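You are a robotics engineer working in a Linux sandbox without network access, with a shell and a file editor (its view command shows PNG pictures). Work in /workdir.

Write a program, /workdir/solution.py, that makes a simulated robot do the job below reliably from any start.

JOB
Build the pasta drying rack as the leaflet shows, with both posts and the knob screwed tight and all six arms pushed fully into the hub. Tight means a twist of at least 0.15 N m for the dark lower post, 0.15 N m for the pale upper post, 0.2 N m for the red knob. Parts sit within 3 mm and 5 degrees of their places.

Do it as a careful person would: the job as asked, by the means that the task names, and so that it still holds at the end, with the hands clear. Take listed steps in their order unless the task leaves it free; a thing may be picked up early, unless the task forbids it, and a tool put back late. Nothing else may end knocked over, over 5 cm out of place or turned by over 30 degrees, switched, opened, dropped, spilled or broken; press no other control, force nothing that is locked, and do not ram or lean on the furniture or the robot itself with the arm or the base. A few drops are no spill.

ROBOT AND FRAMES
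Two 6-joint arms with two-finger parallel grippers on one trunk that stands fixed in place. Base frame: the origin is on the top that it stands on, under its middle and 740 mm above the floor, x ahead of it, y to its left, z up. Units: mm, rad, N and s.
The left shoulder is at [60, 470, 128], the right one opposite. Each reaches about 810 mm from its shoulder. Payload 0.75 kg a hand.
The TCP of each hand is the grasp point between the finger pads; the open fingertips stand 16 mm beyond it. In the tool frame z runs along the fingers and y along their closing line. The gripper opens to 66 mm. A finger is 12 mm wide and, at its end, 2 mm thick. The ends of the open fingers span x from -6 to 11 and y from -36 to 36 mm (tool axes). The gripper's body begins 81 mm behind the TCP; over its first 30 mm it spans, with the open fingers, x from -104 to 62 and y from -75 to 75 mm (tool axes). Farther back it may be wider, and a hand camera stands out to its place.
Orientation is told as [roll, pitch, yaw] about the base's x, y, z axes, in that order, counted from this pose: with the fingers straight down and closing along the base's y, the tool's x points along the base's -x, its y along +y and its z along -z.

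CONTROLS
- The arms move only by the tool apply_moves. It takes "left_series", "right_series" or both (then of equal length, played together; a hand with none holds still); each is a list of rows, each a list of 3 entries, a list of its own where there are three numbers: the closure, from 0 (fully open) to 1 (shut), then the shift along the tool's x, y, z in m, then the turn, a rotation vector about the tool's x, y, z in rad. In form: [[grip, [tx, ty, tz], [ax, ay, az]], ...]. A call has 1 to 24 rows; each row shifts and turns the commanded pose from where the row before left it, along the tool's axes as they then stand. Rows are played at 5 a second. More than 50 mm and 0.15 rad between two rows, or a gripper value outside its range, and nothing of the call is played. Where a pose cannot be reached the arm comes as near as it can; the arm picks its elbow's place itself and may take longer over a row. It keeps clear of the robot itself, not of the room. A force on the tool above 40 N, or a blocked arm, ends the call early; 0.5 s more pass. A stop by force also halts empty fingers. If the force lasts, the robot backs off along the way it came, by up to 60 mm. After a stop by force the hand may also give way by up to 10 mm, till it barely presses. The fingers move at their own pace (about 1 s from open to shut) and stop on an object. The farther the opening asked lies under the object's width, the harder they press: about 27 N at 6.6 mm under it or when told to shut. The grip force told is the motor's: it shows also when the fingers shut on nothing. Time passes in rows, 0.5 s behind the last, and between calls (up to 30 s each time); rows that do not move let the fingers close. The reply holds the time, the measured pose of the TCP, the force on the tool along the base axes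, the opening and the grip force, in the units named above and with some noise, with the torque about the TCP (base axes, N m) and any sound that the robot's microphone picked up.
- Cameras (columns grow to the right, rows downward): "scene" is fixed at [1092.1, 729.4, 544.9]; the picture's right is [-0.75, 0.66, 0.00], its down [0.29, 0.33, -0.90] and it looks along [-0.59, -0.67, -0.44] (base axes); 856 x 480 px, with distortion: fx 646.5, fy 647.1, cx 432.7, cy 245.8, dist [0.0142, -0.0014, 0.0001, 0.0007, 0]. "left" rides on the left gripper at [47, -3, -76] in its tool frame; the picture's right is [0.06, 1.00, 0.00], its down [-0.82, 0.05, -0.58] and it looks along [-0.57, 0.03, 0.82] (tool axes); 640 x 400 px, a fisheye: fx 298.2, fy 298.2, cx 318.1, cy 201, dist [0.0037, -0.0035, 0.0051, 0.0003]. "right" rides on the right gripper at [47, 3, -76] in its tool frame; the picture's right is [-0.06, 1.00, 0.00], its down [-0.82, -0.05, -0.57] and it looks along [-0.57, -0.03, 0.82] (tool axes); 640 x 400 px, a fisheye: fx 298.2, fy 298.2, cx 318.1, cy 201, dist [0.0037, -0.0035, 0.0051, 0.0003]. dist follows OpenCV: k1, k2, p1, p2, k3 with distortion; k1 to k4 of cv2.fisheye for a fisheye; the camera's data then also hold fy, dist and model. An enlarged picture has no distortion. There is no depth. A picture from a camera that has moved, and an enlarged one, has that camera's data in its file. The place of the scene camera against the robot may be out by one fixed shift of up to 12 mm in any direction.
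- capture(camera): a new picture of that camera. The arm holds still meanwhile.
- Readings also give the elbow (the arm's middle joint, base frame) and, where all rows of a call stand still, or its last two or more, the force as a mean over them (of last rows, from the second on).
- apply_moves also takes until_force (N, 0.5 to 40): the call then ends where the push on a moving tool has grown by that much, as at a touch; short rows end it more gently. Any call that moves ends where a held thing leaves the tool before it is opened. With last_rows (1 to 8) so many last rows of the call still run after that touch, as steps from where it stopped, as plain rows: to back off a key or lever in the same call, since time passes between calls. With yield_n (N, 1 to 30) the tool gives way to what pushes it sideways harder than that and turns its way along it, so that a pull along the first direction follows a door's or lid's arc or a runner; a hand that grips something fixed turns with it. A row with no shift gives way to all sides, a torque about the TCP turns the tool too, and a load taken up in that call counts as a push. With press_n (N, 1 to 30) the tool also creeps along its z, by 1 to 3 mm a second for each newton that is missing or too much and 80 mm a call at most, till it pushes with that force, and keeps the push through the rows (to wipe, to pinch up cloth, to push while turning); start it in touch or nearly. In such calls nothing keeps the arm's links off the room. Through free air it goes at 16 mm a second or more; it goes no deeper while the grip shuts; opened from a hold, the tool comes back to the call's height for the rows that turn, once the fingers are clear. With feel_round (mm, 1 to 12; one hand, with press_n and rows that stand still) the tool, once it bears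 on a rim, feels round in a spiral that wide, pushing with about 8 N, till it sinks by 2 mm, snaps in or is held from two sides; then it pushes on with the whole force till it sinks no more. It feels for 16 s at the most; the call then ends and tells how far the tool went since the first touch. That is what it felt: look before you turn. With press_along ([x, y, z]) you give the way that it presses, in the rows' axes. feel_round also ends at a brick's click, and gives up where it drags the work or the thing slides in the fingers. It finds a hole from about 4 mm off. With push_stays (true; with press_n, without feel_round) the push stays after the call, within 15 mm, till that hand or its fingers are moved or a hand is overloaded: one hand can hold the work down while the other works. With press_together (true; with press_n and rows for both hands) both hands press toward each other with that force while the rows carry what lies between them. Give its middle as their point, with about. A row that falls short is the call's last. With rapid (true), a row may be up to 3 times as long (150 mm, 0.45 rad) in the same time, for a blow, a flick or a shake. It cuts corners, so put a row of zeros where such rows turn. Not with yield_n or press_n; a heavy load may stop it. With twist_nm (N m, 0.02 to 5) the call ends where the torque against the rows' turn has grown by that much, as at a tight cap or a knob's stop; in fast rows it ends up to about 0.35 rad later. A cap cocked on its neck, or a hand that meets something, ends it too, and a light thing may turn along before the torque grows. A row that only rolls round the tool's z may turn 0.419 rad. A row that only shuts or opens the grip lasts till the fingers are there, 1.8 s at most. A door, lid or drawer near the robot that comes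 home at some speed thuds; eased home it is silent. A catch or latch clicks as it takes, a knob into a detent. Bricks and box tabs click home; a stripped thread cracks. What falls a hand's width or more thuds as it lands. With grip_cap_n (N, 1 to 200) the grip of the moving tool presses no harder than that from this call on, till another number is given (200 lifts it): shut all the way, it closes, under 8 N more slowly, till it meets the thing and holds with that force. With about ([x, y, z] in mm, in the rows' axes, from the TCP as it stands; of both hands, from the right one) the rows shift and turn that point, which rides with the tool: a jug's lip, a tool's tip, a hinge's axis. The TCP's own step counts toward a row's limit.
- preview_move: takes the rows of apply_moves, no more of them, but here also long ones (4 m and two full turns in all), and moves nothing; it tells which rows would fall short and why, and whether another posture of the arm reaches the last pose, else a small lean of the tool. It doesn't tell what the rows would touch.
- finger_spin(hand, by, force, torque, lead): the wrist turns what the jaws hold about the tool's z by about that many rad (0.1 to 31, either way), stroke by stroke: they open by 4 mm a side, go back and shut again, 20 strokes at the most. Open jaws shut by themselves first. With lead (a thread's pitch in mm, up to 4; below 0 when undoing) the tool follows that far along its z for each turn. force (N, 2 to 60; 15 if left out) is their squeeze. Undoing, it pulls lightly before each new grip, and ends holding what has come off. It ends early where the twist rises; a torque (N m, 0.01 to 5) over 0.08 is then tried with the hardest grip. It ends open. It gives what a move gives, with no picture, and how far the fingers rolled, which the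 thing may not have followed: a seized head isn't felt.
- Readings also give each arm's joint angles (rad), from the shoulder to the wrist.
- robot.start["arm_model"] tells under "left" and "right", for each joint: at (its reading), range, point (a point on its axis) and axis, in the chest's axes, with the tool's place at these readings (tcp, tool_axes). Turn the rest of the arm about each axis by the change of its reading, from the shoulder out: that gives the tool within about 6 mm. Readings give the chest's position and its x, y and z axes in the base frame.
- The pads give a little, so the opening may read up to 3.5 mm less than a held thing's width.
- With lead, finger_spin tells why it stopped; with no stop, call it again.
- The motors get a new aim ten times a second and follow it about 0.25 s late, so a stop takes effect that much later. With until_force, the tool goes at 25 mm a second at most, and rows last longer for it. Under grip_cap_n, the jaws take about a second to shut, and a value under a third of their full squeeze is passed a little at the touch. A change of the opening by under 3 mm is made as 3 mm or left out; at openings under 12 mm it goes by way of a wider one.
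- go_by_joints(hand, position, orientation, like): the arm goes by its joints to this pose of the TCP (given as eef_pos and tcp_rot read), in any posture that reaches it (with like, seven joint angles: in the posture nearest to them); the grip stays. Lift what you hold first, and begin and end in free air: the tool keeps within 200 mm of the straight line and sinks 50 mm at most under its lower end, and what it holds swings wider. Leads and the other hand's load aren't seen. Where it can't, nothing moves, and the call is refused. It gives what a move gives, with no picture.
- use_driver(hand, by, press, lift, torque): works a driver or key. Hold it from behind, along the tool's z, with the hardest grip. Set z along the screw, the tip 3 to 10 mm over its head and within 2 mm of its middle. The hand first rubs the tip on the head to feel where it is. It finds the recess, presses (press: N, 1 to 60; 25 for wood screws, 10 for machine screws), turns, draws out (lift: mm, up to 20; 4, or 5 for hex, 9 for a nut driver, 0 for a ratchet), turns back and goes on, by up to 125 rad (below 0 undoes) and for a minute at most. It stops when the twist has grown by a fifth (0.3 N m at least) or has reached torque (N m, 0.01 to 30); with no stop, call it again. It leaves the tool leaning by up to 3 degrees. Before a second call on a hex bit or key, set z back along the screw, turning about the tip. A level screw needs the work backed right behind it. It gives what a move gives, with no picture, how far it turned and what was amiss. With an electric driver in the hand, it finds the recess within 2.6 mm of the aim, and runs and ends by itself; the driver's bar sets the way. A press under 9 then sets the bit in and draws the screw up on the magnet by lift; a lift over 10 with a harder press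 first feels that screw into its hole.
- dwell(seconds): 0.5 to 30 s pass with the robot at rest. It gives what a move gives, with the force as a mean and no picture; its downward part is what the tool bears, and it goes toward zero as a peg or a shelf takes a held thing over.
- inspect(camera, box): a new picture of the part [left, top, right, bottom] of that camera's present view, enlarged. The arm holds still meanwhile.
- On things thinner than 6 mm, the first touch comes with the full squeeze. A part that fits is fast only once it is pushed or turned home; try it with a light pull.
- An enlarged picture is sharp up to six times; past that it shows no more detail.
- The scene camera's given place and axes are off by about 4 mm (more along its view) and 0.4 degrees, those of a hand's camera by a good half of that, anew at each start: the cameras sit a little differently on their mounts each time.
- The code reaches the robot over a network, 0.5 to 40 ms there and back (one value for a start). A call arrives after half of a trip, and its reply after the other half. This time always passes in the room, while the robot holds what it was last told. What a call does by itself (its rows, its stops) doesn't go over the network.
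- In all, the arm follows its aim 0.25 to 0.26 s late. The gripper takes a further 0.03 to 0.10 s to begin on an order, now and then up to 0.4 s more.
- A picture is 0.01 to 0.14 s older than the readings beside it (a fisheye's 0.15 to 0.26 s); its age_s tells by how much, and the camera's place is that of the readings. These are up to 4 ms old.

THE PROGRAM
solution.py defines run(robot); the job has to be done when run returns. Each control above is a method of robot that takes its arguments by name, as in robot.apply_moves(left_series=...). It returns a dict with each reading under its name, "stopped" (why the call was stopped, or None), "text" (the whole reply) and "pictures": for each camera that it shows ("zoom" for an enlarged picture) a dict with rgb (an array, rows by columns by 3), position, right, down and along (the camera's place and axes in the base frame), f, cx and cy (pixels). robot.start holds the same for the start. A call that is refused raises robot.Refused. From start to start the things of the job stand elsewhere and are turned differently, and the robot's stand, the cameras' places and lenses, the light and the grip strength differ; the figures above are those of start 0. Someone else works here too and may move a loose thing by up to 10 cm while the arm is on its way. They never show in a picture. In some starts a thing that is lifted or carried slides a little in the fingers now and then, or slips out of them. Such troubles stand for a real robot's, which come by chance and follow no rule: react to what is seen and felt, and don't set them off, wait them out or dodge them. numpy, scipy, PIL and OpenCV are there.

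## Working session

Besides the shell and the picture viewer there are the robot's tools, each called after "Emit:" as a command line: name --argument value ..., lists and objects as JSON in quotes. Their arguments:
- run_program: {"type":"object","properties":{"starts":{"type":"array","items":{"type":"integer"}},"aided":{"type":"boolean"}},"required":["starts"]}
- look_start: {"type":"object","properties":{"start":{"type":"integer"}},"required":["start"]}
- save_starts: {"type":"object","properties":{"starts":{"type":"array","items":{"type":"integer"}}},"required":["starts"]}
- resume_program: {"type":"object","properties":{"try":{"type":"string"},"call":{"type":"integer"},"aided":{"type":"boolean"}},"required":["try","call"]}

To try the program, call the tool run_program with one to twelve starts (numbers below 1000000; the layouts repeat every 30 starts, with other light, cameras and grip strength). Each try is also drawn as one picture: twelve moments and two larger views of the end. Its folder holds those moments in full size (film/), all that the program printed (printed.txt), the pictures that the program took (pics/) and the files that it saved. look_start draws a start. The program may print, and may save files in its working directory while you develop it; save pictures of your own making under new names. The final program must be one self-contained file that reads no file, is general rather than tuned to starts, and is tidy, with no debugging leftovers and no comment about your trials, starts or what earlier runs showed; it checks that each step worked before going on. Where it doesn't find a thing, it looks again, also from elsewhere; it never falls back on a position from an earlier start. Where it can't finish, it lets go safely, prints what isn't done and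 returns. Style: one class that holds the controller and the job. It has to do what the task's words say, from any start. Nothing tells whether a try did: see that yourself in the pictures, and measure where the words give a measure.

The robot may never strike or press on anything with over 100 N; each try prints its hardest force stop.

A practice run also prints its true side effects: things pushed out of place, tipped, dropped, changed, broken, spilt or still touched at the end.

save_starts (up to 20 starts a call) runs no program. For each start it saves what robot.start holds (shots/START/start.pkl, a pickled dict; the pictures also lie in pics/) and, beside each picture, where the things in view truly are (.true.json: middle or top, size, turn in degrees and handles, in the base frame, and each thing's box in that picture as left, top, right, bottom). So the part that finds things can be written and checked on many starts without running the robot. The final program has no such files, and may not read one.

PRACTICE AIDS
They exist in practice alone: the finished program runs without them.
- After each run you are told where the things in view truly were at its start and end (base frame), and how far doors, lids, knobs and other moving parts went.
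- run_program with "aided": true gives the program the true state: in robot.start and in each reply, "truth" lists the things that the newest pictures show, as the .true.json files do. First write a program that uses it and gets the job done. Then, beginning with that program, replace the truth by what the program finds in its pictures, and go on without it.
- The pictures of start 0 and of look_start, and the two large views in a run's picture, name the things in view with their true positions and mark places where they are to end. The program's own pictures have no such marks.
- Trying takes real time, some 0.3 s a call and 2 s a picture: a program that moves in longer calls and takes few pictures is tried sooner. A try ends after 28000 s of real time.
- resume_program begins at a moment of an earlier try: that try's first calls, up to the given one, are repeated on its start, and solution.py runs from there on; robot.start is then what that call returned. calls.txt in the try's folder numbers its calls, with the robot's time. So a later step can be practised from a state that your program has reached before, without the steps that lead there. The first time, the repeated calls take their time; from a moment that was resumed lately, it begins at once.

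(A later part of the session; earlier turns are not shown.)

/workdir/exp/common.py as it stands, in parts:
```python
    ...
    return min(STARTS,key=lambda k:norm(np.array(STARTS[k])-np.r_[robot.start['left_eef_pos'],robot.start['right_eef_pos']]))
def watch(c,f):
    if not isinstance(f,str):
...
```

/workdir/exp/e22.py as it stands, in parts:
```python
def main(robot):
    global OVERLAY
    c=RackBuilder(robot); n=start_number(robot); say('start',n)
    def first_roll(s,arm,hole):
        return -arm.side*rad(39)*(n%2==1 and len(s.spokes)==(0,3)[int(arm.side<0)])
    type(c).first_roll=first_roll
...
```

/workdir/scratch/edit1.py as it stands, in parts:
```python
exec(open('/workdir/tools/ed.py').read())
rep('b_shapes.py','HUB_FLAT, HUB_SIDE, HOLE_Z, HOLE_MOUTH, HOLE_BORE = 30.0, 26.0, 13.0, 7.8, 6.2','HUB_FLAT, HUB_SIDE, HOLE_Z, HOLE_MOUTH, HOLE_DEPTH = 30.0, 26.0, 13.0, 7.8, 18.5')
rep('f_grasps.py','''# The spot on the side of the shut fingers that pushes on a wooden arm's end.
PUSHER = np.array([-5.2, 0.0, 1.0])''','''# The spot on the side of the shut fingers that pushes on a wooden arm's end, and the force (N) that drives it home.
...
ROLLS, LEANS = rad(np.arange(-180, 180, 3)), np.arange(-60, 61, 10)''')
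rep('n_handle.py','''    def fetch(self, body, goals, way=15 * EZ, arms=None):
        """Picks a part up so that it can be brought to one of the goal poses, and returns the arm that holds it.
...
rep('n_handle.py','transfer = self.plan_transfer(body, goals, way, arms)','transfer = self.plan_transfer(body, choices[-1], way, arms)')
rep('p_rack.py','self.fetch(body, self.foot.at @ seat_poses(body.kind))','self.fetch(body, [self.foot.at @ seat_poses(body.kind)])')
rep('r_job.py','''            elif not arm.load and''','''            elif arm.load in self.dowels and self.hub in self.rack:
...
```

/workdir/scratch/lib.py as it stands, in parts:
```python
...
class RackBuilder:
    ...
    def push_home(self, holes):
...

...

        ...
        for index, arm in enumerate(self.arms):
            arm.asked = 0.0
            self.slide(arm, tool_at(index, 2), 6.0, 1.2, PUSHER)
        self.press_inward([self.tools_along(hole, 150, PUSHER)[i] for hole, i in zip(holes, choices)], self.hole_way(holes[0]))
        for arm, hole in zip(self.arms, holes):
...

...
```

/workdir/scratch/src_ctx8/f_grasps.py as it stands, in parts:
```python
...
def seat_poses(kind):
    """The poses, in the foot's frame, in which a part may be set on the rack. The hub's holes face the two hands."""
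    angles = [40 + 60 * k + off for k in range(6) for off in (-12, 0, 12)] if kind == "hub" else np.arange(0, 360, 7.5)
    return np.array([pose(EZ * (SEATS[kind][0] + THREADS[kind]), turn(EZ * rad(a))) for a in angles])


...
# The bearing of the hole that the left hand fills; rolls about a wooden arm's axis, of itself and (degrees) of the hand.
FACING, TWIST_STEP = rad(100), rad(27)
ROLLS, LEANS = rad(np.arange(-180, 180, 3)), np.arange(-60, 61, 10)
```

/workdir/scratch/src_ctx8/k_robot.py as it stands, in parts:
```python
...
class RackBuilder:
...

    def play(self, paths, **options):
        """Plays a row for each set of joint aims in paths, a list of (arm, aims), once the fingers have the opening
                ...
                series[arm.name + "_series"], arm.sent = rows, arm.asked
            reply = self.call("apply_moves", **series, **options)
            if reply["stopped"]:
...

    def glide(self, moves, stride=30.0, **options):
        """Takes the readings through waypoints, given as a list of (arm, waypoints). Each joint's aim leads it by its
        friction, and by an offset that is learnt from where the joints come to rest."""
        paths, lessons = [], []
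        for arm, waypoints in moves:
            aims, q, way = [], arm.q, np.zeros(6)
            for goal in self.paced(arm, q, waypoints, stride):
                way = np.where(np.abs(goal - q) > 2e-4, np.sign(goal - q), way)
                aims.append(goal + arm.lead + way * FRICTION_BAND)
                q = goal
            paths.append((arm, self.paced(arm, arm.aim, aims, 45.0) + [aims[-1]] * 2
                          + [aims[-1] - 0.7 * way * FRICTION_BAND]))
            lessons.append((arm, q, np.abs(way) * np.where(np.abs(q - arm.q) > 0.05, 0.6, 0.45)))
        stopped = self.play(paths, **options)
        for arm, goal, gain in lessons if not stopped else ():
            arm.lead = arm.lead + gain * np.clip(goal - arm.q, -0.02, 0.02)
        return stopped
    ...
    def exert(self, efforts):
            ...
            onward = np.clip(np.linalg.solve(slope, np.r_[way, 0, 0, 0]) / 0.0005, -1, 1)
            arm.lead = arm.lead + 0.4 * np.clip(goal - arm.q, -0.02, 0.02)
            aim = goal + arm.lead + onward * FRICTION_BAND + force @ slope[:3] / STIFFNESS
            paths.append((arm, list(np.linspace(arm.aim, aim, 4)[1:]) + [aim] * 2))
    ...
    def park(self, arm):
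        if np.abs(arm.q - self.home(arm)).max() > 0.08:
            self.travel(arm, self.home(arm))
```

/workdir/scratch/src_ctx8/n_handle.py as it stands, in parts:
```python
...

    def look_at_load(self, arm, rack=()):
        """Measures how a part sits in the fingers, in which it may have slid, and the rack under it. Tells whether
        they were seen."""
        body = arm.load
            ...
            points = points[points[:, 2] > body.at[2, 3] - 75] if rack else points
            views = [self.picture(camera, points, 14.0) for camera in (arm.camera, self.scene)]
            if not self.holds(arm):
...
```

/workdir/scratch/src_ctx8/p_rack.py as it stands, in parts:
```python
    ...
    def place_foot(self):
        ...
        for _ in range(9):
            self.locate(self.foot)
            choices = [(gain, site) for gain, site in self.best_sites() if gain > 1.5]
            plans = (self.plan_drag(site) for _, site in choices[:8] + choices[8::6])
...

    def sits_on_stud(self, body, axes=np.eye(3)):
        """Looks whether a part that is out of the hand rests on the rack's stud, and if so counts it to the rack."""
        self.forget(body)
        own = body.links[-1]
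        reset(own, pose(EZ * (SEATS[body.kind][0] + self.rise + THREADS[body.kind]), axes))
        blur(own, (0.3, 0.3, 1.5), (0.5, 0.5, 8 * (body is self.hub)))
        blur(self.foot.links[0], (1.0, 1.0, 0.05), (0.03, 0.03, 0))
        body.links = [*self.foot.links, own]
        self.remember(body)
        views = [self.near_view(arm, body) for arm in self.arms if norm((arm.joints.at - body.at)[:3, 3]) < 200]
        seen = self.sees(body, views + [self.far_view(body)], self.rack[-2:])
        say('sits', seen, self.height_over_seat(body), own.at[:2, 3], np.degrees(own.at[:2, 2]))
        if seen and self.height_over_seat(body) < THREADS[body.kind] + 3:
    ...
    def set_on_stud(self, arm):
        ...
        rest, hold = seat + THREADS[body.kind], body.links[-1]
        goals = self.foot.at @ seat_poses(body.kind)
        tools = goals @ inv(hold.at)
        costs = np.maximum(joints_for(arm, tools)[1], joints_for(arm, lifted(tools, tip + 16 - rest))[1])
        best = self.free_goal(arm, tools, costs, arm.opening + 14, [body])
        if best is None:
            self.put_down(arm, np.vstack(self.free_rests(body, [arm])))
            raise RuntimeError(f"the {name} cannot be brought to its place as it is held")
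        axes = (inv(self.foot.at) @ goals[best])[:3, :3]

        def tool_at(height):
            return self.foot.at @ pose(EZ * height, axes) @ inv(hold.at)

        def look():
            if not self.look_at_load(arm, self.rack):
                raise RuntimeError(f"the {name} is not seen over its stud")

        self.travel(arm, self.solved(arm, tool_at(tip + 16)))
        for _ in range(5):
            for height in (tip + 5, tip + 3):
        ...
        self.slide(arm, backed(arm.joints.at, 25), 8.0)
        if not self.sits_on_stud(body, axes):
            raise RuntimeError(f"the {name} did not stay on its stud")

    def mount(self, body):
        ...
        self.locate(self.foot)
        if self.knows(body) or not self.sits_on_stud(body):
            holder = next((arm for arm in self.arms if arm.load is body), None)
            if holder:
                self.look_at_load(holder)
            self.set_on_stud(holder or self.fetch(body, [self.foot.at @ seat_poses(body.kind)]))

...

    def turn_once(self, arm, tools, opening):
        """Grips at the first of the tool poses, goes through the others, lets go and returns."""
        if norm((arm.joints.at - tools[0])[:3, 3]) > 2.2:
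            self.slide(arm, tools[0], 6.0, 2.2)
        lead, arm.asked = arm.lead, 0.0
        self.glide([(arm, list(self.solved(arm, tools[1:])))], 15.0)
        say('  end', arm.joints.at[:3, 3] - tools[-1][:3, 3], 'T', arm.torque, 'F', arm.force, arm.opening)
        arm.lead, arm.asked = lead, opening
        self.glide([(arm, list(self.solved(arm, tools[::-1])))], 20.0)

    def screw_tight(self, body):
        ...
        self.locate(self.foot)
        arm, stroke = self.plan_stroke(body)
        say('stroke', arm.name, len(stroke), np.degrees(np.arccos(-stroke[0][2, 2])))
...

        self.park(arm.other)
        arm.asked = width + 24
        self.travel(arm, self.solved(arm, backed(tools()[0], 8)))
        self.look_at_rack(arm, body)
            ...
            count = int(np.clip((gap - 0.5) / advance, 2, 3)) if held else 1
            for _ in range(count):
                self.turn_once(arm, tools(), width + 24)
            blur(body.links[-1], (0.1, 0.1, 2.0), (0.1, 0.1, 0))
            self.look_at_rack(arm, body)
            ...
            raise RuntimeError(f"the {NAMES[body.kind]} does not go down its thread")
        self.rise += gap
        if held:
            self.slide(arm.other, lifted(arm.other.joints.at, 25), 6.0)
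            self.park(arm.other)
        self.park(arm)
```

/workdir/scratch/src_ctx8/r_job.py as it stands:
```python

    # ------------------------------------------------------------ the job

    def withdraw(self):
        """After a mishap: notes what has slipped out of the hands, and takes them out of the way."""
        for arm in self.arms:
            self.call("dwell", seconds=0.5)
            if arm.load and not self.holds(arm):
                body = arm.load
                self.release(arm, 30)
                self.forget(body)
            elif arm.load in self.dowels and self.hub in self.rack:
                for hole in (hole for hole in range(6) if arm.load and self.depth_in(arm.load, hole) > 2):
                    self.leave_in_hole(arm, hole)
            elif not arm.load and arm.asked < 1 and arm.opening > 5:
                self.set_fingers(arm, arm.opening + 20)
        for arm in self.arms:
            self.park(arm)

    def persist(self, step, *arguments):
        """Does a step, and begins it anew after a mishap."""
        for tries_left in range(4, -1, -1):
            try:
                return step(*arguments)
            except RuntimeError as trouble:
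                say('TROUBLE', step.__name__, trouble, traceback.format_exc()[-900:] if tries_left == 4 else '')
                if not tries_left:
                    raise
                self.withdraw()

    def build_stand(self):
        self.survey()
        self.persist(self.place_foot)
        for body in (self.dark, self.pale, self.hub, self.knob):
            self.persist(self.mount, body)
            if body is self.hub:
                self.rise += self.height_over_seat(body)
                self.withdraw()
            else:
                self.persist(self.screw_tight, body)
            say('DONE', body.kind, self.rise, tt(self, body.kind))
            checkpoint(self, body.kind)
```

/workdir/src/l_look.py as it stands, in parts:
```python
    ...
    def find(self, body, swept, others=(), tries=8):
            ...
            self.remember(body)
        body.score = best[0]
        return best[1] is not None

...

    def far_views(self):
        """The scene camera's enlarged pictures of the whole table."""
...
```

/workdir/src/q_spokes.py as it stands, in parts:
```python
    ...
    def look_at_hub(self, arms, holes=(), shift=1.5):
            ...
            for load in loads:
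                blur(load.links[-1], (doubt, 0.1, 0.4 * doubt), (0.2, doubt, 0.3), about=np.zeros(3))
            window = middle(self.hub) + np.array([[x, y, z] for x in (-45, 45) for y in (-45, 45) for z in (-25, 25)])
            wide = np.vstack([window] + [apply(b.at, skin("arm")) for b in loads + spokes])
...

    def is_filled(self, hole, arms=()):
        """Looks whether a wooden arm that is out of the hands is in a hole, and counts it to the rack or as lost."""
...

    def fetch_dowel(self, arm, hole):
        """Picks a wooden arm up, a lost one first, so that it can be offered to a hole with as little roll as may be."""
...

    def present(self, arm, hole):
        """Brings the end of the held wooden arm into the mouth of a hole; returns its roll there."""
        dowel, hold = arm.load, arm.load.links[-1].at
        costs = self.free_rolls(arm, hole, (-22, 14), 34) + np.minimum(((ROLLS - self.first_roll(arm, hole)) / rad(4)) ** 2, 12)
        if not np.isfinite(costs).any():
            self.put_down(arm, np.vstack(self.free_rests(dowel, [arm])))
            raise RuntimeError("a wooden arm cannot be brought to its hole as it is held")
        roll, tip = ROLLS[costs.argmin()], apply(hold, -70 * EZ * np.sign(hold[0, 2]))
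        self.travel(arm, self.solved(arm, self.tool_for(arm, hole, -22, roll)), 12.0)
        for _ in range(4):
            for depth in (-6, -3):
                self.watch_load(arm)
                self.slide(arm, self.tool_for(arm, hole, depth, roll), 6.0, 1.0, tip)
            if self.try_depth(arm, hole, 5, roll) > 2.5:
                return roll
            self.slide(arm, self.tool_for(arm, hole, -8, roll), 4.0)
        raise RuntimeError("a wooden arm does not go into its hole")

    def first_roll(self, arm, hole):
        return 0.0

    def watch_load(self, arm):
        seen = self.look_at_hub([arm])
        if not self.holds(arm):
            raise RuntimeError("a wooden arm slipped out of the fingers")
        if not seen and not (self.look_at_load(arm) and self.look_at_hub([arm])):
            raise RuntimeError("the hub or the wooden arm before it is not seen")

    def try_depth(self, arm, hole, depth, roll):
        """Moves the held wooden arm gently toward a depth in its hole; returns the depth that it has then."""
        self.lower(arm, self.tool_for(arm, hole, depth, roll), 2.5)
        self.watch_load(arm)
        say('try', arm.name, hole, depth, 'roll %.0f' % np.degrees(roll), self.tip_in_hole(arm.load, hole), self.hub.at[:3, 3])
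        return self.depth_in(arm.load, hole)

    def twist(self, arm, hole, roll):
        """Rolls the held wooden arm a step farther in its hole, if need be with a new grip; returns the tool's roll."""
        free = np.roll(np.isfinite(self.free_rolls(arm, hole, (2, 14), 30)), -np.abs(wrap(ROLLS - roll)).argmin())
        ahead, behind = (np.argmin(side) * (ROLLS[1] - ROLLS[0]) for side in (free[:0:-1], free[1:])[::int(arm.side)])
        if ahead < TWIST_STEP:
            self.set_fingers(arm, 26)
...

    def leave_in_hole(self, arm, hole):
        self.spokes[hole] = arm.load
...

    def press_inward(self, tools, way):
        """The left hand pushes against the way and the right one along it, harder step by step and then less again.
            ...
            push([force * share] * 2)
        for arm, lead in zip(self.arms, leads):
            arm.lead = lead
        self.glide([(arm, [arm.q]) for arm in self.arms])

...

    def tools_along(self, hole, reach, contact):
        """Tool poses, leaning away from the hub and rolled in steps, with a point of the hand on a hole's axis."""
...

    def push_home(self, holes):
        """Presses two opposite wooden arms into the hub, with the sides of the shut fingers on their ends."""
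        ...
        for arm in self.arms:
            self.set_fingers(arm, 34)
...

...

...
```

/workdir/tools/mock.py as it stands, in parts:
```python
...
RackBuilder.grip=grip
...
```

```bash
cd /workdir; cp -r src scratch/src_ctx9; cat tools/ed.py; cat > /tmp/e1.py <<'EOF'
exec(open('/workdir/tools/ed.py').read())
rep('k_robot.py','''    def glide(self, moves, stride=30.0, **options):
        """Takes the readings through waypoints, given as a list of (arm, waypoints). Each joint's aim leads it by its
        friction, and by an offset that is learnt from where the joints come to rest."""
        paths, lessons = [], []
        for arm, waypoints in moves:
            aims, q, way = [], arm.q, np.zeros(6)
            for goal in self.paced(arm, q, waypoints, stride):
                way = np.where(np.abs(goal - q) > 2e-4, np.sign(goal - q), way)
                aims.append(goal + arm.lead + way * FRICTION_BAND)
                q = goal
            paths.append((arm, self.paced(arm, arm.aim, aims, 45.0) + [aims[-1]] * 2
                          + [aims[-1] - 0.7 * way * FRICTION_BAND]))
            lessons.append((arm, q, np.abs(way) * np.where(np.abs(q - arm.q) > 0.05, 0.6, 0.45)))
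        stopped = self.play(paths, **options)
        for arm, goal, gain in lessons if not stopped else ():
''','''    def glide(self, moves, stride=30.0, learn=True, press=0.0):
        """Takes the readings through waypoints, given as a list of (arm, waypoints), pressing down with so many newtons
        on the way. Each joint's aim leads it by its friction, and by an offset learnt from where it comes to rest."""
        paths, lessons = [], []
        for arm, waypoints in moves:
            aims, q, way = [], arm.q, np.zeros(6)
            for goal in self.paced(arm, q, waypoints, stride):
                q, step = goal, goal - q
                way = np.where(np.abs(step) > 2e-4, np.sign(step), way)
                aims.append(q + arm.lead + way * FRICTION_BAND - press * jacobian(arm, q)[2] / STIFFNESS)
            aims[-1:] = [aims[-1] - step * left for left in (0.5, 0.2, 0.05, 0, 0)]
            paths.append((arm, self.paced(arm, arm.aim, aims + [q + arm.lead + 0.3 * way * FRICTION_BAND], 45.0)))
            lessons.append((arm, q, np.abs(way) * np.where(np.abs(q - arm.q) > 0.05, 0.6, 0.45)))
        stopped = self.play(paths)
        for arm, goal, gain in lessons if learn and not stopped else ():
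''')
rep('k_robot.py','''    def play(self, paths, **options):''','''    def play(self, paths):''')
rep('k_robot.py','''self.call("apply_moves", **series, **options)''','''self.call("apply_moves", **series)''')
rep('k_robot.py','''            arm.lead = arm.lead + 0.4 * np.clip(goal - arm.q, -0.02, 0.02)
''','')
rep('n_handle.py','''    def look_at_load(self, arm, rack=()):
        """Measures how a part sits in the fingers, in which it may have slid, and the rack under it. Tells whether
        they were seen."""''','''    def look_at_load(self, arm, rack=(), helpers=()):
        """Measures how a part sits in the fingers, in which it may have slid, and the rack under it, also with the
        helping hands' cameras. Tells whether they were seen."""''')
rep('n_handle.py','''for camera in (arm.camera, self.scene)]''','''for camera in [hand.camera for hand in (arm, *helpers)] + [self.scene]]''')
rep('l_look.py','''    def far_views(self):''','''    def look_on(self, arm, point):
        """Takes a free hand to where its camera sees a point past the other arm, and across the scene camera's line of
        sight; tells whether there is such a place."""
        mount, beside = arm.camera.links[-1].at[:3, 3], unit((chained(self.scene.links)[:3, 3] - point) * [1, 1, 0])
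        tools, costs = [], []
        for yaw in (yaw for yaw in rad(np.arange(0, 360, 12)) if abs(heading(yaw) @ beside) < 0.8):
            for slope, pitch in rad([(20, 20), (20, 35), (30, 10), (30, 25), (40, 15)]):
                axes, way = turn(EZ * yaw) @ turn(-EY * pitch) @ DOWN, heading(yaw) * np.cos(slope) - EZ * np.sin(slope)
                for length in (220, 270, 330):
                    tools.append(pose(point - way * length - axes @ mount, axes))
                    costs.append(4 * (way @ beside) ** 2 + length / 120 + 2 * slope)
        postures, reach = joints_for(arm, np.array(tools))
        blocks, radii = arm_points(arm.other, arm.other.q, arm.other.opening)
        marks = point + np.outer([-25, 0, 15], EZ)
        for i in np.argsort(costs + reach)[:np.isfinite(reach).sum()]:
            eye = apply(tools[i], mount)
            rays = np.linspace(marks, np.tile(eye, (3, 1)), 30)[3:].reshape(-1, 3)
            if ((cKDTree(rays).query(blocks)[0] > radii + 12).all() and not hidden(marks, eye, self.fixtures).any()
                    and self.clearances(arm, [postures[i]], FULL_OPENING)[0] > 35):
                arm.asked = FULL_OPENING
                self.travel(arm, postures[i])
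                return True
        return False

    def far_views(self):''')
rep('l_look.py','''        body.score = best[0]
''','')
rep('f_grasps.py','''    """The poses, in the foot's frame, in which a part may be set on the rack. The hub's holes face the two hands."""
    angles = [40 + 60 * k + off for k in range(6) for off in (-12, 0, 12)] if kind == "hub" else np.arange(0, 360, 7.5)
    return np.array([pose(EZ * (SEATS[kind][0] + THREADS[kind]), turn(EZ * rad(a))) for a in angles])
''','''    """Sets of poses, in the foot's frame, in which a part may be put on the rack, the best set first. The hub's holes
    face the two hands."""
    seat = pose(EZ * (SEATS[kind][0] + THREADS[kind]))
    if kind != "hub":
        return [spun(seat, 48)]
    return [np.vstack([spun(seat @ pose(r=turn(EZ * (FACING + rad(off)))), 6) for off in (-most, most)]) for most in (0, 10, 20)]
''')
rep('p_rack.py','''    def sits_on_stud(self, body, axes=np.eye(3)):
        """Looks whether a part that is out of the hand rests on the rack's stud, and if so counts it to the rack."""
        self.forget(body)
        own = body.links[-1]
        reset(own, pose(EZ * (SEATS[body.kind][0] + self.rise + THREADS[body.kind]), axes))
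        blur(own, (0.3, 0.3, 1.5), (0.5, 0.5, 8 * (body is self.hub)))
''','''    def sits_on_stud(self, body, hands=(), axes=np.eye(3)):
        """Looks whether a part that is out of the hand rests on the rack's stud, and if so counts it to the rack."""
        height = self.height_over_seat(body) if body in self.rack else THREADS[body.kind]
        self.rack = [b for b in self.rack if b is not body]
        self.forget(body)
        own = body.links[-1]
        reset(own, pose(EZ * (SEATS[body.kind][0] + self.rise + height), axes))
        blur(own, (0.3, 0.3, 1.5), (0.5, 0.5, (8 if hands else 20) * (body is self.hub)))
''')
rep('p_rack.py','''        views = [self.near_view(arm, body) for arm in self.arms if norm((arm.joints.at - body.at)[:3, 3]) < 200]
        seen = self.sees(body, views + [self.far_view(body)], self.rack[-2:])
''','''        seen = self.sees(body, [self.near_view(arm, body) for arm in hands] + [self.far_view(body)], self.rack[-2:])
''')
rep('p_rack.py','''        goals = self.foot.at @ seat_poses(body.kind)
        tools = goals @ inv(hold.at)
        costs = np.maximum(joints_for(arm, tools)[1], joints_for(arm, lifted(tools, tip + 16 - rest))[1])
        best = self.free_goal(arm, tools, costs, arm.opening + 14, [body])
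        if best is None:
            self.put_down(arm, np.vstack(self.free_rests(body, [arm])))
            raise RuntimeError(f"the {name} cannot be brought to its place as it is held")
        axes = (inv(self.foot.at) @ goals[best])[:3, :3]

        def tool_at(height):
            return self.foot.at @ pose(EZ * height, axes) @ inv(hold.at)

        def look():
            if not self.look_at_load(arm, self.rack):
                raise RuntimeError(f"the {name} is not seen over its stud")

        self.travel(arm, self.solved(arm, tool_at(tip + 16)))
''','''        for goals in seat_poses(body.kind):
            tools = self.foot.at @ goals @ inv(hold.at)
            costs = np.maximum(joints_for(arm, tools)[1], joints_for(arm, lifted(tools, tip + 16 - rest))[1])
            best = self.free_goal(arm, tools, costs, arm.opening + 14, [body])
            if best is not None:
                break
        else:
            self.put_down(arm, np.vstack(self.free_rests(body, [arm])))
            raise RuntimeError(f"the {name} cannot be brought to its place as it is held")
        axes = goals[best, :3, :3]

        def tool_at(height):
            return self.foot.at @ pose(EZ * height, axes) @ inv(hold.at)

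        def look():
            if not self.look_at_load(arm, self.rack, helpers):
                raise RuntimeError(f"the {name} is not seen over its stud")

        self.travel(arm, self.solved(arm, tool_at(tip + 16)))
        helpers = [arm.other] if self.look_on(arm.other, apply(self.foot.at, EZ * tip)) else []
        say('witness', len(helpers), chained(arm.other.camera.links)[:3, 3] - apply(self.foot.at, EZ * tip))
''')
rep('p_rack.py','''        if not self.sits_on_stud(body, axes):
            raise RuntimeError(f"the {name} did not stay on its stud")
''','''        if not self.sits_on_stud(body, [arm, *helpers], axes):
            raise RuntimeError(f"the {name} did not stay on its stud")
        self.park(arm.other)
''')
rep('p_rack.py','''        if self.knows(body) or not self.sits_on_stud(body):
''','''        if self.knows(body) and body not in self.rack or not self.sits_on_stud(body):
''')
rep('p_rack.py','''self.fetch(body, [self.foot.at @ seat_poses(body.kind)]))''','''self.fetch(body, [self.foot.at @ goals for goals in seat_poses(body.kind)]))''')
rep('p_rack.py','''    def turn_once(self, arm, tools, opening):
        """Grips at the first of the tool poses, goes through the others, lets go and returns."""
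''','''    def turn_once(self, arm, tools, width, press):
        """Grips at the first of the tool poses, goes through the others pressing down, lets go and returns."""
''')
rep('p_rack.py','''        lead, arm.asked = arm.lead, 0.0
        self.glide([(arm, list(self.solved(arm, tools[1:])))], 15.0)
''','''        arm.asked = 0.0
        self.glide([(arm, list(self.solved(arm, tools[1:])))], 15.0, False, press)
''')
rep('p_rack.py','''        arm.lead, arm.asked = lead, opening
''','''        if arm.opening < width / 2:
            raise RuntimeError("the fingers have lost the part that they were turning")
        arm.asked = width + 24
''')
rep('p_rack.py','''        self.locate(self.foot)
        arm, stroke = self.plan_stroke(body)''','''        arm, stroke = self.plan_stroke(body)''')
rep('p_rack.py','''            for _ in range(count):
                self.turn_once(arm, tools(), width + 24)
''','''            for done in range(count):
                self.turn_once(arm, tools(), width, 4.5 * (gap - done * advance > THREADS[body.kind] - 1.8))
''')
rep('p_rack.py','''        self.park(arm.other)
        arm.asked = width + 24
''','''        arm.asked = width + 24
''')
EOF
python3 /tmp/e1.py; grep -n "def hidden" -A18 src/b_shapes.py; grep -n "score" src/*.py exp/common.py tools/*.py | grep "\.score"
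```

```text
def rep(f,a,b,n=1):
    p='/workdir/src/'+f; s=open(p).read(); assert s.count(a)>=1,(f,a); assert n==0 or s.count(a)==n,(f,a,s.count(a)); open(p,'w').write(s.replace(a,b))
225:def hidden(points, eye, bodies):
226-    """Which points one of the bodies hides from eye."""
227-    ray, length = unit(eye - points), norm(eye - points, axis=1)
228-    result = np.zeros(len(points), bool)
229-    for body in bodies:
230-        if body.kind == "leaflet":
231-            far, near = (apply(inv(body.at), p) - LEAFLET_EDGE for p in (points, eye))
232-            crossing = far + (near - far) * ((far @ LEAFLET_OUT) / ((far - near) @ LEAFLET_OUT))[:, None]
233-            result |= ((far @ LEAFLET_OUT * np.sign(near @ LEAFLET_OUT) < -2) & (np.abs(crossing[:, 1]) < LEAFLET_HALF)
234-                       & (np.abs(crossing @ LEAFLET_UP - LEAFLET_LENGTH / 2) < LEAFLET_LENGTH / 2))
235-            continue
236-        for planes in FINGER_SOLIDS if body.kind == "finger" else ():
237-            far, near = (apply(inv(body.at), p) @ planes[:, :3].T + planes[:, 3] for p in (points, eye))
238-            crossing = far / (far - near + 1e-9)
239-            result |= np.where(far >= near, crossing, 0).max(1).clip(0) < np.where(far < near, crossing, 1).min(1).clip(None, 1)
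240-        centre, radius = middle(body), bound(body.kind) + 1
241-        nearest = ((centre - points) * ray).sum(1)
242-        half = np.sqrt(np.maximum(radius ** 2 - ((centre - points) ** 2).sum(1) + nearest ** 2, 0))
243-        start, end = np.maximum(nearest - half, 0.8), np.minimum(nearest + half, length)
src/q_spokes.py:60:        dowel.score = score.max()
```

```bash
cd /workdir; cat > /tmp/e2.py <<'EOF'
exec(open('/workdir/tools/ed.py').read())
rep('p_rack.py','''        self.park(arm.other)

    def mount''','''        self.park_both()

    def mount''')
rep('p_rack.py','''        self.rise += gap
        if held:
            self.slide(arm.other, lifted(arm.other.joints.at, 25), 6.0)
            self.park(arm.other)
        self.park(arm)
''','''        if held:
            self.slide(arm.other, lifted(arm.other.joints.at, 25), 6.0)
        self.park(arm.other)
        self.park(arm)

    def add_to_rack(self, body):
        self.mount(body)
        if body is not self.hub:
            self.screw_tight(body)
''')
rep('k_robot.py','''            self.travel(arm, self.home(arm))
''','''            self.travel(arm, self.home(arm))

    def park_both(self):
        for arm in self.arms:
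            self.park(arm)
''')
rep('n_handle.py','''        for arm in self.arms:
            self.park(arm)
        far, fixed''','''        self.park_both()
        far, fixed''')
s=open('/workdir/src/q_spokes.py').read()
a=s.index('    def is_filled('); b=s.index('    def fetch_dowel(')
s=s[:a]+'''    def is_filled(self, arm, hole):
        """Looks whether a wooden arm that is out of the hands is in a hole, and counts it to the rack or as lost."""
        dowel = self.spokes.get(hole) or next((b for b in self.dowels if not self.knows(b)), None)
        if dowel is None:
            return False
        depth = self.depth_in(dowel, hole) if hole in self.spokes else 0
        self.forget(dowel)
        reset(dowel.links[0], inv(self.hub.at) @ self.spoke_pose(hole, depth if depth > 2 else 10))
        dowel.links, dowel.home, self.spokes[hole] = self.hub.links + dowel.links, False, dowel
        self.remember(dowel)
        self.rack = [b for b in self.rack if b is not dowel]
        if norm((arm.joints.at - dowel.at)[:3, 3]) > 90:
            self.reach_for(arm, hole)
        if self.look_at_hub([arm], [hole], 2.5):
            self.rack.append(dowel)
        else:
            self.forget(self.spokes.pop(hole))
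        self.park(arm)
        return hole in self.spokes

'''+s[b:]
a=s.index('    def present('); b=s.index('    def leave_in_hole(')
s=s[:a]+'''    def present(self, arm, hole):
        """Brings the held wooden arm before a hole, if it can with the side up that was up before; returns its roll."""
        costs = self.free_rolls(arm, hole, (-22, 14), 34) + np.minimum((ROLLS / rad(4)) ** 2, 12)
        if not np.isfinite(costs).any():
            self.put_down(arm, np.vstack(self.free_rests(arm.load, [arm])))
            raise RuntimeError("a wooden arm cannot be brought to its hole as it is held")
        self.travel(arm, self.solved(arm, self.tool_for(arm, hole, -22, ROLLS[costs.argmin()])), 12.0)
        return ROLLS[costs.argmin()]

    def watch_load(self, arm):
        seen = self.look_at_hub([arm])
        if not self.holds(arm):
            raise RuntimeError("a wooden arm slipped out of the fingers")
        if not seen and not (self.look_at_load(arm) and self.look_at_hub([arm])):
            raise RuntimeError("the hub or the wooden arm before it is not seen")

    def try_depth(self, arm, hole, depth, roll, wiggle=0.0):
        """Moves the held wooden arm gently toward a depth in its hole, and wiggles it there by so many mm; returns the
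        depth that it has then."""
        tool, way = self.tool_for(arm, hole, depth, roll), self.hole_way(hole)
        circle = [shifted(tool, turn(way * angle) @ EZ * wiggle) for angle in rad(np.arange(0, 361, 45)) if wiggle]
        self.glide([(arm, self.line(arm, tool) + list(self.solved(arm, np.array(circle + [tool]))))], 2.5, False)
        self.watch_load(arm)
        say('try', arm.name, hole, depth, 'wiggle', wiggle, 'roll %.0f' % np.degrees(roll), self.tip_in_hole(arm.load, hole), self.hub.at[:3, 3])
        return self.depth_in(arm.load, hole)

    def enter(self, arm, hole, roll):
        """Lines the held wooden arm up with a hole and works its end past the mouth."""
        for _ in range(4):
            self.watch_load(arm)
            for depth in (-6, -3) if self.depth_in(arm.load, hole) < 0 else ():
                hold = arm.load.links[-1].at
                self.slide(arm, self.tool_for(arm, hole, depth, roll), 6.0, 1.0, apply(hold, -70 * EZ * np.sign(hold[0, 2])))
                self.watch_load(arm)
            if any(self.try_depth(arm, hole, 5.5, roll, wiggle) > ENTERED for wiggle in (0, 0.9, 1.6)):
                return
            if self.try_depth(arm, hole, -4, roll) > 1.5:
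                return
        raise RuntimeError("a wooden arm does not go into its hole")

    def twist(self, arm, hole, roll):
        """Rolls the held wooden arm a step farther in its hole, if need be with a new grip; returns the tool's roll."""
        free = np.roll(np.isfinite(self.free_rolls(arm, hole, (2, 14), 30)), -np.abs(wrap(ROLLS - roll)).argmin())
        ahead, behind = (np.argmin(side) * (ROLLS[1] - ROLLS[0]) for side in (free[:0:-1], free[1:])[::int(arm.side)])
        if ahead < TWIST_STEP:
            depth, behind = self.depth_in(arm.load, hole), min(behind, 2 * TWIST_STEP)
            self.set_fingers(arm, 26)
            for step in np.linspace(0, behind, 4)[1:]:
                self.slide(arm, self.tool_for(arm, hole, depth, roll + arm.side * step), 8.0)
            roll, ahead = roll + arm.side * behind, ahead + behind
            self.settle(arm, self.tool_for(arm, hole, depth, roll), 1.2)
            self.set_fingers(arm, 0.0)
            self.watch_load(arm)
        roll -= arm.side * min(ahead, TWIST_STEP)
        self.lower(arm, self.tool_for(arm, hole, 14, roll), 6.0)
        self.watch_load(arm)
        return roll

    def insert(self, arm, hole):
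        """Puts a wooden arm into a hole till it holds against a light pull. One that finds no hold is twisted."""
        if not arm.load:
            self.fetch_dowel(arm, hole)
        roll = self.present(arm, hole)
        for _ in range(18):
            if self.depth_in(arm.load, hole) < ENTERED:
                self.enter(arm, hole, roll)
            rest = self.hub.at[:3, 3]
            if self.try_depth(arm, hole, 13.5, roll) > 9.3:
                roll, rest = self.twist(arm, hole, roll), self.hub.at[:3, 3]
            depth = self.depth_in(arm.load, hole)
            if self.try_depth(arm, hole, depth - 5.5, roll) > max(depth - 2.3, ENTERED):
                say('CAUGHT', _, arm.name, hole, 'az %.0f' % np.degrees(azimuth(self.hole_way(hole))), depth, 'rho %.0f' % np.degrees(np.arcsin(arm.joints.at[2, 1])))
                break
        else:
            say('NEVER CAUGHT')
            self.try_depth(arm, hole, 15, roll)
        way = self.hole_way(hole)
        self.lower(arm, shifted(arm.joints.at, 0.8 * way * (way @ (rest - self.hub.at[:3, 3]))), 3.0)
        self.leave_in_hole(arm, hole)
        if not self.is_filled(arm, hole):
            raise RuntimeError("a wooden arm did not stay in its hole")

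'''+s[b:]
a=s.index('    def press_inward('); b=s.index('    def tools_along(')
s=s[:a]+'''    def press_inward(self, tools, way, strokes, least):
        """The left hand pushes against the way and the right one along it, each for its stroke (mm) and with the least
        force at the least: harder whenever they stall, and at the end less again. A hand that drives the other one back
        eases off, so the rack stays where it is."""
        def push(forces):
            stopped = self.exert([(arm, tool, -arm.side * way * force) for arm, tool, force in zip(self.arms, tools, forces)])
            return stopped, np.array([-arm.side * way @ (arm.joints.at[:3, 3] - at) for arm, at in zip(self.arms, starts)])

        starts, gone, farthest = [arm.joints.at[:3, 3] for arm in self.arms], np.zeros(2), np.zeros(2)
        level, caps, stalls = 6, np.full(2, float(PUSH)), 0
        for _ in range(28):
            forces = np.minimum(level - np.clip(0.6 * (farthest - gone - 1), 0, 5)[::-1], caps)
            before, (stopped, gone) = gone, push(forces)
            farthest, stalled = np.maximum(farthest, gone), (gone - before).sum() < 1.2
            caps = np.where([norm(arm.force) > 35 for arm in self.arms], forces, caps)
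            stalls = (stalls + 1) * stalled
            say('push', forces, gone, strokes, [round(float(norm(a.force))) for a in self.arms], watch(self, level))
            if stopped or (farthest - gone).max() > 14 or (gone - strokes).max() > 20:
                break
            if stalled and (level >= PUSH or level >= least and stalls >= 3 and gone.sum() > sum(strokes) - 2):
                break
            level += 3 * stalled
        for share in (0.7, 0.4, 0.15) if not stopped else ():
            push(forces * share)
        self.glide([(arm, [arm.q]) for arm in self.arms])

'''+s[b:]
a=s.index('    def push_home('); b=s.index('    def turn_rack(')
s=s[:a]+'''    def push_ends(self, holes, least):
        """Presses two opposite wooden arms into the hub, with the sides of the shut fingers on their ends."""
        hands, leans = list(zip(self.arms, holes)), {}

        def tool_at(hole, gap):
            on_axis = self.tools_along(hole, 0, PUSHER)[leans[hole]]
            return shifted(on_axis, self.outer_end(hole) + self.hole_way(hole) * gap - apply(on_axis, PUSHER))

        for arm, hole in hands:
            arm.asked = 34
            leans[hole] = self.handiest(arm, np.stack([self.tools_along(hole, r, PUSHER) for r in (186, 140)], 1), 34, hole)
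            self.travel(arm, self.solved(arm, tool_at(hole, 22)), 10.0)
        self.watch_hub(self.arms, holes)
        for arm, hole in hands:
            arm.asked = 0.0
            self.slide(arm, tool_at(hole, 2), 6.0, 1.2, PUSHER)
        self.press_inward([self.tools_along(hole, 150, PUSHER)[leans[hole]] for hole in holes], self.hole_way(holes[0]),
                          np.array([HOLE_DEPTH + 2 - self.depth_in(self.spokes[hole], hole) for hole in holes]), least)
        self.glide([(arm, self.line(arm, shifted(arm.joints.at, self.hole_way(hole) * 16))) for arm, hole in hands], 5.0)
        for arm in self.arms:
            self.set_fingers(arm, 34)
        self.watch_hub(self.arms, holes, 4.0)
        say('pushed', watch(self))

    def fit_pair(self, holes):
        """Puts two wooden arms into opposite holes and pushes them home."""
        self.locate(self.foot)
        self.watch_hub([], (), 4.0)
        for arm, hole in zip(self.arms, holes):
            if arm.load or not self.is_filled(arm, hole):
                self.insert(arm, hole)
        for least, doubt in ((18, 1.3), (27, 1.6), (PUSH, 3.0)):
            self.push_ends(holes, least)
            if min(self.depth_in(self.spokes[hole], hole) for hole in holes) > HOLE_DEPTH - doubt:
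                break
        else:
            raise RuntimeError("a wooden arm has not gone all the way into the hub")
        for hole in holes:
            self.spokes[hole].home = True

    def pinch_pose(self, hole, lean):
        return shifted(self.tools_along(hole, PINCH_REACH, PINCH)[lean], -self.on_spoke(hole, PINCH_REACH)[1])

    def reach_for(self, arm, hole, angle=0.0):
        """Takes a hand to a wooden arm on the rack, ready to grip it and turn the rack by the angle; returns its lean."""
        turns = np.array([turned(np.eye(4), -EZ * a, self.hub.at[:3, 3]) for a in np.linspace(0, angle, 8)])
        lean, arm.asked = self.handiest(arm, turns @ self.tools_along(hole, PINCH_REACH, PINCH)[:, None], 34, hole), 34
        self.travel(arm, self.solved(arm, backed(self.pinch_pose(hole, lean), 30)), 10.0)
        return lean

'''+s[b:]
a=s.index('    def straighten(')
s=s[:a]+'''    def straighten(self, holes, last):
        """Grips two opposite wooden arms and sets them true to their holes. But for the last pair, it first turns the
        rack by them till the next two holes face the hands."""
        hands = list(zip(self.arms, holes))
        self.watch_hub([], (), 1.5)
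        angle = wrap(azimuth(self.hole_way((holes[0] + 1) % 6)) - FACING)
        angle *= not last and angle > rad(12)
        for arm, hole in hands:
            lean = self.reach_for(arm, hole, angle * 1.07)
            self.watch_hub([arm], [hole])
            self.slide(arm, self.pinch_pose(hole, lean), 8.0, 1.2)
        for arm in self.arms:
            self.set_fingers(arm, 0.0)
        if angle:
            self.turn_rack(angle)
        for attempt in range(6):
            self.watch_hub(self.arms, holes, 1.5 if attempt else 4.0)
            say('straighten', watch(self))
            misses = [(arm, self.on_spoke(hole, PINCH_REACH)[1]) for arm, hole in hands]
            moves = [(arm, self.line(arm, shifted(arm.joints.at, miss))) for arm, miss in misses if norm(miss) > 1.2]
            if not moves:
                break
            self.glide(moves, 2.5)
        for arm in self.arms:
            self.set_fingers(arm, 34)
        for arm in self.arms:
            self.slide(arm, backed(arm.joints.at, 32), 8.0)
        self.watch_hub(self.arms, holes)
        say('let go', watch(self))
        if max(norm(self.on_spoke(hole, 80)[1]) for hole in holes) > 1.8:
            raise RuntimeError("a wooden arm does not stand straight")
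        self.park_both()
'''
open('/workdir/src/q_spokes.py','w').write(s)
rep('q_spokes.py','''        dowel.score = score.max()
''','')
rep('q_spokes.py','''    def turn_rack(self, holes, angle):''','''    def turn_rack(self, angle):''')
rep('q_spokes.py','''        leads = [arm.lead for arm in self.arms]
        self.glide([(arm, list(self.solved(arm, turns @ arm.joints.at))) for arm in self.arms], 12.0)
''','''        self.glide([(arm, list(self.solved(arm, turns @ arm.joints.at))) for arm in self.arms], 12.0, False)
''')
rep('q_spokes.py','''        for arm, lead in zip(self.arms, leads):
            arm.lead = lead
        own, base''','''        own, base''')
rep('q_spokes.py','''                blur(load.links[-1], (doubt, 0.1, 0.4 * doubt), (0.2, doubt, 0.3), about=np.zeros(3))
''','''                end_hidden = doubt == shift and max(self.depth_in(load, hole) for hole in range(6)) > 0
                blur(load.links[-1], (0.15 if end_hidden else doubt, 0.1, 0.4 * doubt), (0.2, doubt, 0.3), about=np.zeros(3))
''')
rep('f_grasps.py','''FACING, TWIST_STEP = rad(100), rad(27)
''','''FACING, TWIST_STEP = rad(100), rad(27)
''')
rep('f_grasps.py','''ROLLS, LEANS = rad(np.arange(-180, 180, 3)), np.arange(-60, 61, 10)
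''','''ROLLS, LEANS = rad(np.arange(-180, 180, 3)), np.arange(-60, 61, 10)
# The depth (mm) at which a wooden arm's end is past the chamfer of its hole.
ENTERED = 3.3
''')
open('/workdir/src/r_job.py','w').write('''
    # ------------------------------------------------------------ the job

    def withdraw(self):
        """After a mishap: notes what has slipped out of the hands, and takes them out of the way."""
        for arm in self.arms:
            self.call("dwell", seconds=0.5)
            if arm.load and not self.holds(arm):
                body = arm.load
                self.release(arm, 30)
                self.forget(body)
            elif arm.load in self.dowels and self.hub in self.rack:
                for hole in (hole for hole in range(6) if arm.load and self.depth_in(arm.load, hole) > ENTERED):
                    self.leave_in_hole(arm, hole)
            elif not arm.load and arm.asked < 1 and arm.opening > 5:
                self.set_fingers(arm, arm.opening + 20)
        self.park_both()

    def persist(self, step, *arguments):
        """Does a step, and begins it anew after a mishap."""
        for attempt in range(6):
            try:
                if attempt:
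                    self.withdraw()
                return step(*arguments)
            except RuntimeError as trouble:
                say('TROUBLE', step.__name__, trouble, traceback.format_exc()[-900:] if attempt < 2 else '')
                if attempt == 5:
                    raise

    def steps(self):
        """Does the leaflet's steps one by one, and yields after each."""
        self.survey()
        self.persist(self.place_foot)
        for body in (self.dark, self.pale, self.hub, self.knob):
            self.persist(self.add_to_rack, body)
            self.rise += self.height_over_seat(body)
            say('DONE', body.kind, self.rise, tt(self, body.kind), checkpoint(self, body.kind))
            yield
        first = max(range(6), key=lambda hole: self.hole_way(hole) @ heading(FACING))
        for pair in range(3):
            holes = (first + pair) % 6, (first + pair + 3) % 6
            say('PAIR', setattr(self, 'holes', holes), holes, np.degrees(azimuth(self.hole_way(holes[0]))))
            self.persist(self.fit_pair, holes)
            say(checkpoint(self, 'pair%d' % pair))
            self.persist(self.straighten, holes, pair == 2)
            say('PAIR DONE', pair, dow(self))
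            yield

    def give_up(self):
        """Lays down what the hands still hold, and takes them out of the way."""
        self.withdraw()
        for arm in (arm for arm in self.arms if arm.load):
            self.put_down(arm, np.vstack(self.free_rests(arm.load, [arm])))

    def build(self):
        undone = ["the dark post", "the pale post", "the hub", "the knob", "arms 1 and 2", "arms 3 and 4", "arms 5 and 6"]
        try:
            for _ in self.steps():
                undone.pop(0)
            print("The drying rack is built.")
        except RuntimeError as trouble:
            print(f"Stopped, as {trouble}. Not fitted: {', '.join(undone)}.")
            try:
                self.give_up()
            except RuntimeError as trouble:
                print(f"The hands are not clear, as {trouble}.")
''')
EOF
python3 /tmp/e2.py
python3 - <<'EOF'
s=open('/workdir/exp/common.py').read()
a=s.index('def watch(c,f):')
s=s[:a]+'''def watch(c,f=None):
    if f is not None:
        if not WATCH_PUSH: return ''
        c.look_at_hub(c.arms,c.holes)
    w=c.hole_way(c.holes[0])
    return ' '.join(str(x) for x in ('hub',c.hub.at[:3,3].round(1),'yaw %.1f'%np.degrees(azimuth(w)),'depth',np.array([c.tip_in_hole(c.spokes[k],k)[2] for k in c.holes]).round(1),'off80',*[np.array([m@np.cross(EZ,c.hole_way(k)),m[2]]).round(1) for k in c.holes for m in [-c.on_spoke(k,80)[1]]],'|F|',[round(float(norm(a.force))) for a in c.arms]))
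WATCH_PUSH=False
'''
open('/workdir/exp/common.py','w').write(s)
open('/workdir/exp/e23.py','w').write('''def main(robot):
    global OVERLAY
    c=RackBuilder(robot); n=start_number(robot); say('start',n); OVERLAY=True
    c.build(); say('END',dow(c))
''')
s=open('/workdir/tools/mock.py').read()
a=s.index('_t=RackBuilder.turn_once'); b=s.index('_e=RackBuilder.exert')
s=s[:a]+'''_t=RackBuilder.turn_once
def turn_once(s,a,tools,w,p):
    M.width=w; _t(s,a,tools,w,p); b=s.rack[-1]; b.links[-1].at[2,3]-=min(PITCH*(len(tools)-1)/STEPS,max(0,s.height_over_seat(b)-.3)); s.place_parts()
RackBuilder.turn_once=turn_once
'''+s[b:]
a=s.index('_d=RackBuilder.try_depth'); b=s.index('checkpoint=lambda')
s=s[:a]+'''_d=RackBuilder.try_depth
def try_depth(s,a,h,d,r,w=0):
    M.width=12; a.load.tw=getattr(a.load,'tw',0); now=s.depth_in(a.load,h); need=(0,0,5,0,1,0)[h]
    return _d(s,a,h,(max(now,6.3) if now>4 else d) if a.load.tw>=need else d,r,w)
_w=RackBuilder.twist
def twist(s,a,h,r): a.load.tw+=1; return _w(s,a,h,r)
RackBuilder.try_depth=try_depth; RackBuilder.twist=twist; dow=lambda c:''
'''+s[b:]
open('/workdir/tools/mock.py','w').write(s)
EOF
python3 tools/build.py exp/e23.py && time tools/mocks.sh 0 3; grep -v "look \|  end" scratch/mock3/log.txt | cut -c1-150 | head -70
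```

```text
0 sim 1368 calls 476 real 24 [28] explore right 1 0.1s; 
3 sim 1363 calls 471 real 20 
[0] start 3
[14] grasp dark ('right', np.float64(1.0), np.int64(29), np.float64(53.0), 35, array([-31.41,  -0.  ,  49.15]), array([ 0.57,  0.  , -0.82]))
[22] witness 1 [-138.4   153.71  173.55]
[24] hover [ 0. -0. 40.] [0. 0.]
[25] down [ 0.  -0.  26.6] [0. 0.] [0 0 0]
[27] sits True 5.60 [0. 0.] [0. 0.]
[30] stroke right 18 24.00
[32] held False [0 0 0] [290. 520. 250.]
[35] gap 1 5.16 [430.   0.   0.] [0. 0.] [0. 0.]
[37] gap 1 4.71 [430.   0.   0.] [0. 0.] [0. 0.]
[39] gap 1 4.27 [430.   0.   0.] [0. 0.] [0. 0.]
[41] gap 1 3.83 [430.   0.   0.] [0. 0.] [0. 0.]
[43] gap 1 3.39 [430.   0.   0.] [0. 0.] [0. 0.]
[45] gap 1 2.94 [430.   0.   0.] [0. 0.] [0. 0.]
[47] gap 1 2.50 [430.   0.   0.] [0. 0.] [0. 0.]
[49] gap 1 2.06 [430.   0.   0.] [0. 0.] [0. 0.]
[51] gap 1 1.62 [430.   0.   0.] [0. 0.] [0. 0.]
[53] gap 1 1.17 [430.   0.   0.] [0. 0.] [0. 0.]
[55] gap 1 0.73 [430.   0.   0.] [0. 0.] [0. 0.]
[57] gap 1 0.30 [430.   0.   0.] [0. 0.] [0. 0.]
[59] gap 1 0.30 [430.   0.   0.] [0. 0.] [0. 0.]
[61] gap 1 0.30 [430.   0.   0.] [0. 0.] [0. 0.]
[63] DONE dark 0.30 [] None
[63] grasp pale ('left', np.float64(1.0), np.int64(12), np.float64(36.0), 55, array([93.93, -0.  , 65.67]), array([ 0.57,  0.  , -0.82]))
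[71] witness 1 [  63.88 -196.61   75.24]
[73] hover [  0.    0.  140.3] [-0. -0.]
[74] down [  0.    0.  126.9] [0. 0.] [0 0 0]
[76] sits True 5.60 [0. 0.] [0. 0.]
[79] stroke right 17 40.00
[85] held True [0 0 0] [422.41  62.14  20.98]
[92] gap 3 4.35 [430.   0.   0.] [0. 0.] [0. 0.]
[98] gap 3 3.10 [430.   0.   0.] [0. 0.] [0. 0.]
[104] gap 3 1.85 [430.   0.   0.] [0. 0.] [0. 0.]
[110] gap 3 0.60 [430.   0.   0.] [0. 0.] [0. 0.]
[114] gap 2 0.30 [430.   0.   0.] [0. 0.] [0. 0.]
[118] DONE pale 0.60 [] None
[118] grasp hub ('right', np.float64(1.4), np.int64(30), np.float64(54.0), 45, array([-20.69,  -0.  ,  34.69]), array([ 0.71,  0.  , -0.71]))
[126] witness 1 [-169.77  188.55   92.35]
[128] hover [  0.   -0.  264.6] [-0. -0.]
[130] down [  0.    0.  211.6] [-0. -0.] [0 0 0]
[132] sits True 0.00 [0. 0.] [0. 0.]
[135] DONE hub 0.60 [] None
[135] grasp knob ('left', np.float64(1.8), np.int64(34), np.float64(52.0), 45, array([19.26, -0.  , 21.26]), array([-0.71,  0.  , -0.71]))
[144] witness 1 [  21.61 -205.6    75.24]
[146] hover [  0.    0.  264.6] [-0. -0.]
[147] down [  0.04   0.03 255.7 ] [0. 0.] [0 0 0]
[149] sits True 8.10 [0. 0.] [0. 0.]
[152] stroke right 17 56.00
[157] held True [0 0 0] [422.41  62.14  20.98]
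[164] gap 3 6.85 [430.   0.   0.] [0. 0.] [0. 0.]
[170] gap 3 5.60 [430.   0.   0.] [0. 0.] [0. 0.]
[176] gap 3 4.35 [430.   0.   0.] [0. 0.] [0. 0.]
[182] gap 3 3.10 [430.   0.   0.] [0. 0.] [0. 0.]
[188] gap 3 1.85 [430.   0.   0.] [0. 0.] [0. 0.]
[194] gap 3 0.60 [430.   0.   0.] [0. 0.] [0. 0.]
[198] gap 2 0.30 [430.   0.   0.] [0. 0.] [0. 0.]
[202] DONE knob 0.90 [] None
[202] PAIR None (5, 2) 100.00
[202] grasp arm ('left', np.float64(0.6), np.int64(12), np.float64(36.0), 70, array([-10.16,  -0.  ,   5.79]), array([-0.34,  0.  , -0.94]))
[211] try left 5 5.50 wiggle 0 roll 0 [ 0.  -0.   5.5] [430.    0.  214.6]
[212] try left 5 6.30 wiggle 0 roll 0 [ 0.  -0.   6.3] [430.    0.  214.6]
[213] try left 5 6.30 wiggle 0 roll 0 [ 0.  -0.   6.3] [430.    0.  214.6]
[213] CAUGHT 0 left 5 az 100 6.30 rho -0
[217] grasp arm ('right', np.float64(1.4), np.int64(12), np.float64(36.0), 110, array([-10.16,  -0.  ,   5.79]), array([-0.34,  0.  , -0.94]))
[226] try right 2 5.50 wiggle 0 roll 0 [-0.   0.   5.5] [430.    0.  214.6]
[227] try right 2 13.50 wiggle 0 roll 0 [-0.   0.  13.5] [430.    0.  214.6]
[229] try right 2 8.50 wiggle 0 roll 27 [-0.  -0.   8.5] [430.    0.  214.6]
[230] try right 2 13.50 wiggle 0 roll 27 [-0.  -0.  13.5] [430.    0.  214.6]
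[232] try right 2 8.50 wiggle 0 roll 54 [0.  0.  8.5] [430.    0.  214.6]
[233] try right 2 13.50 wiggle 0 roll 54 [ 0.  -0.  13.5] [430.    0.  214.6]
real	0m24.397s
user	0m43.926s
sys	0m0.570s
```

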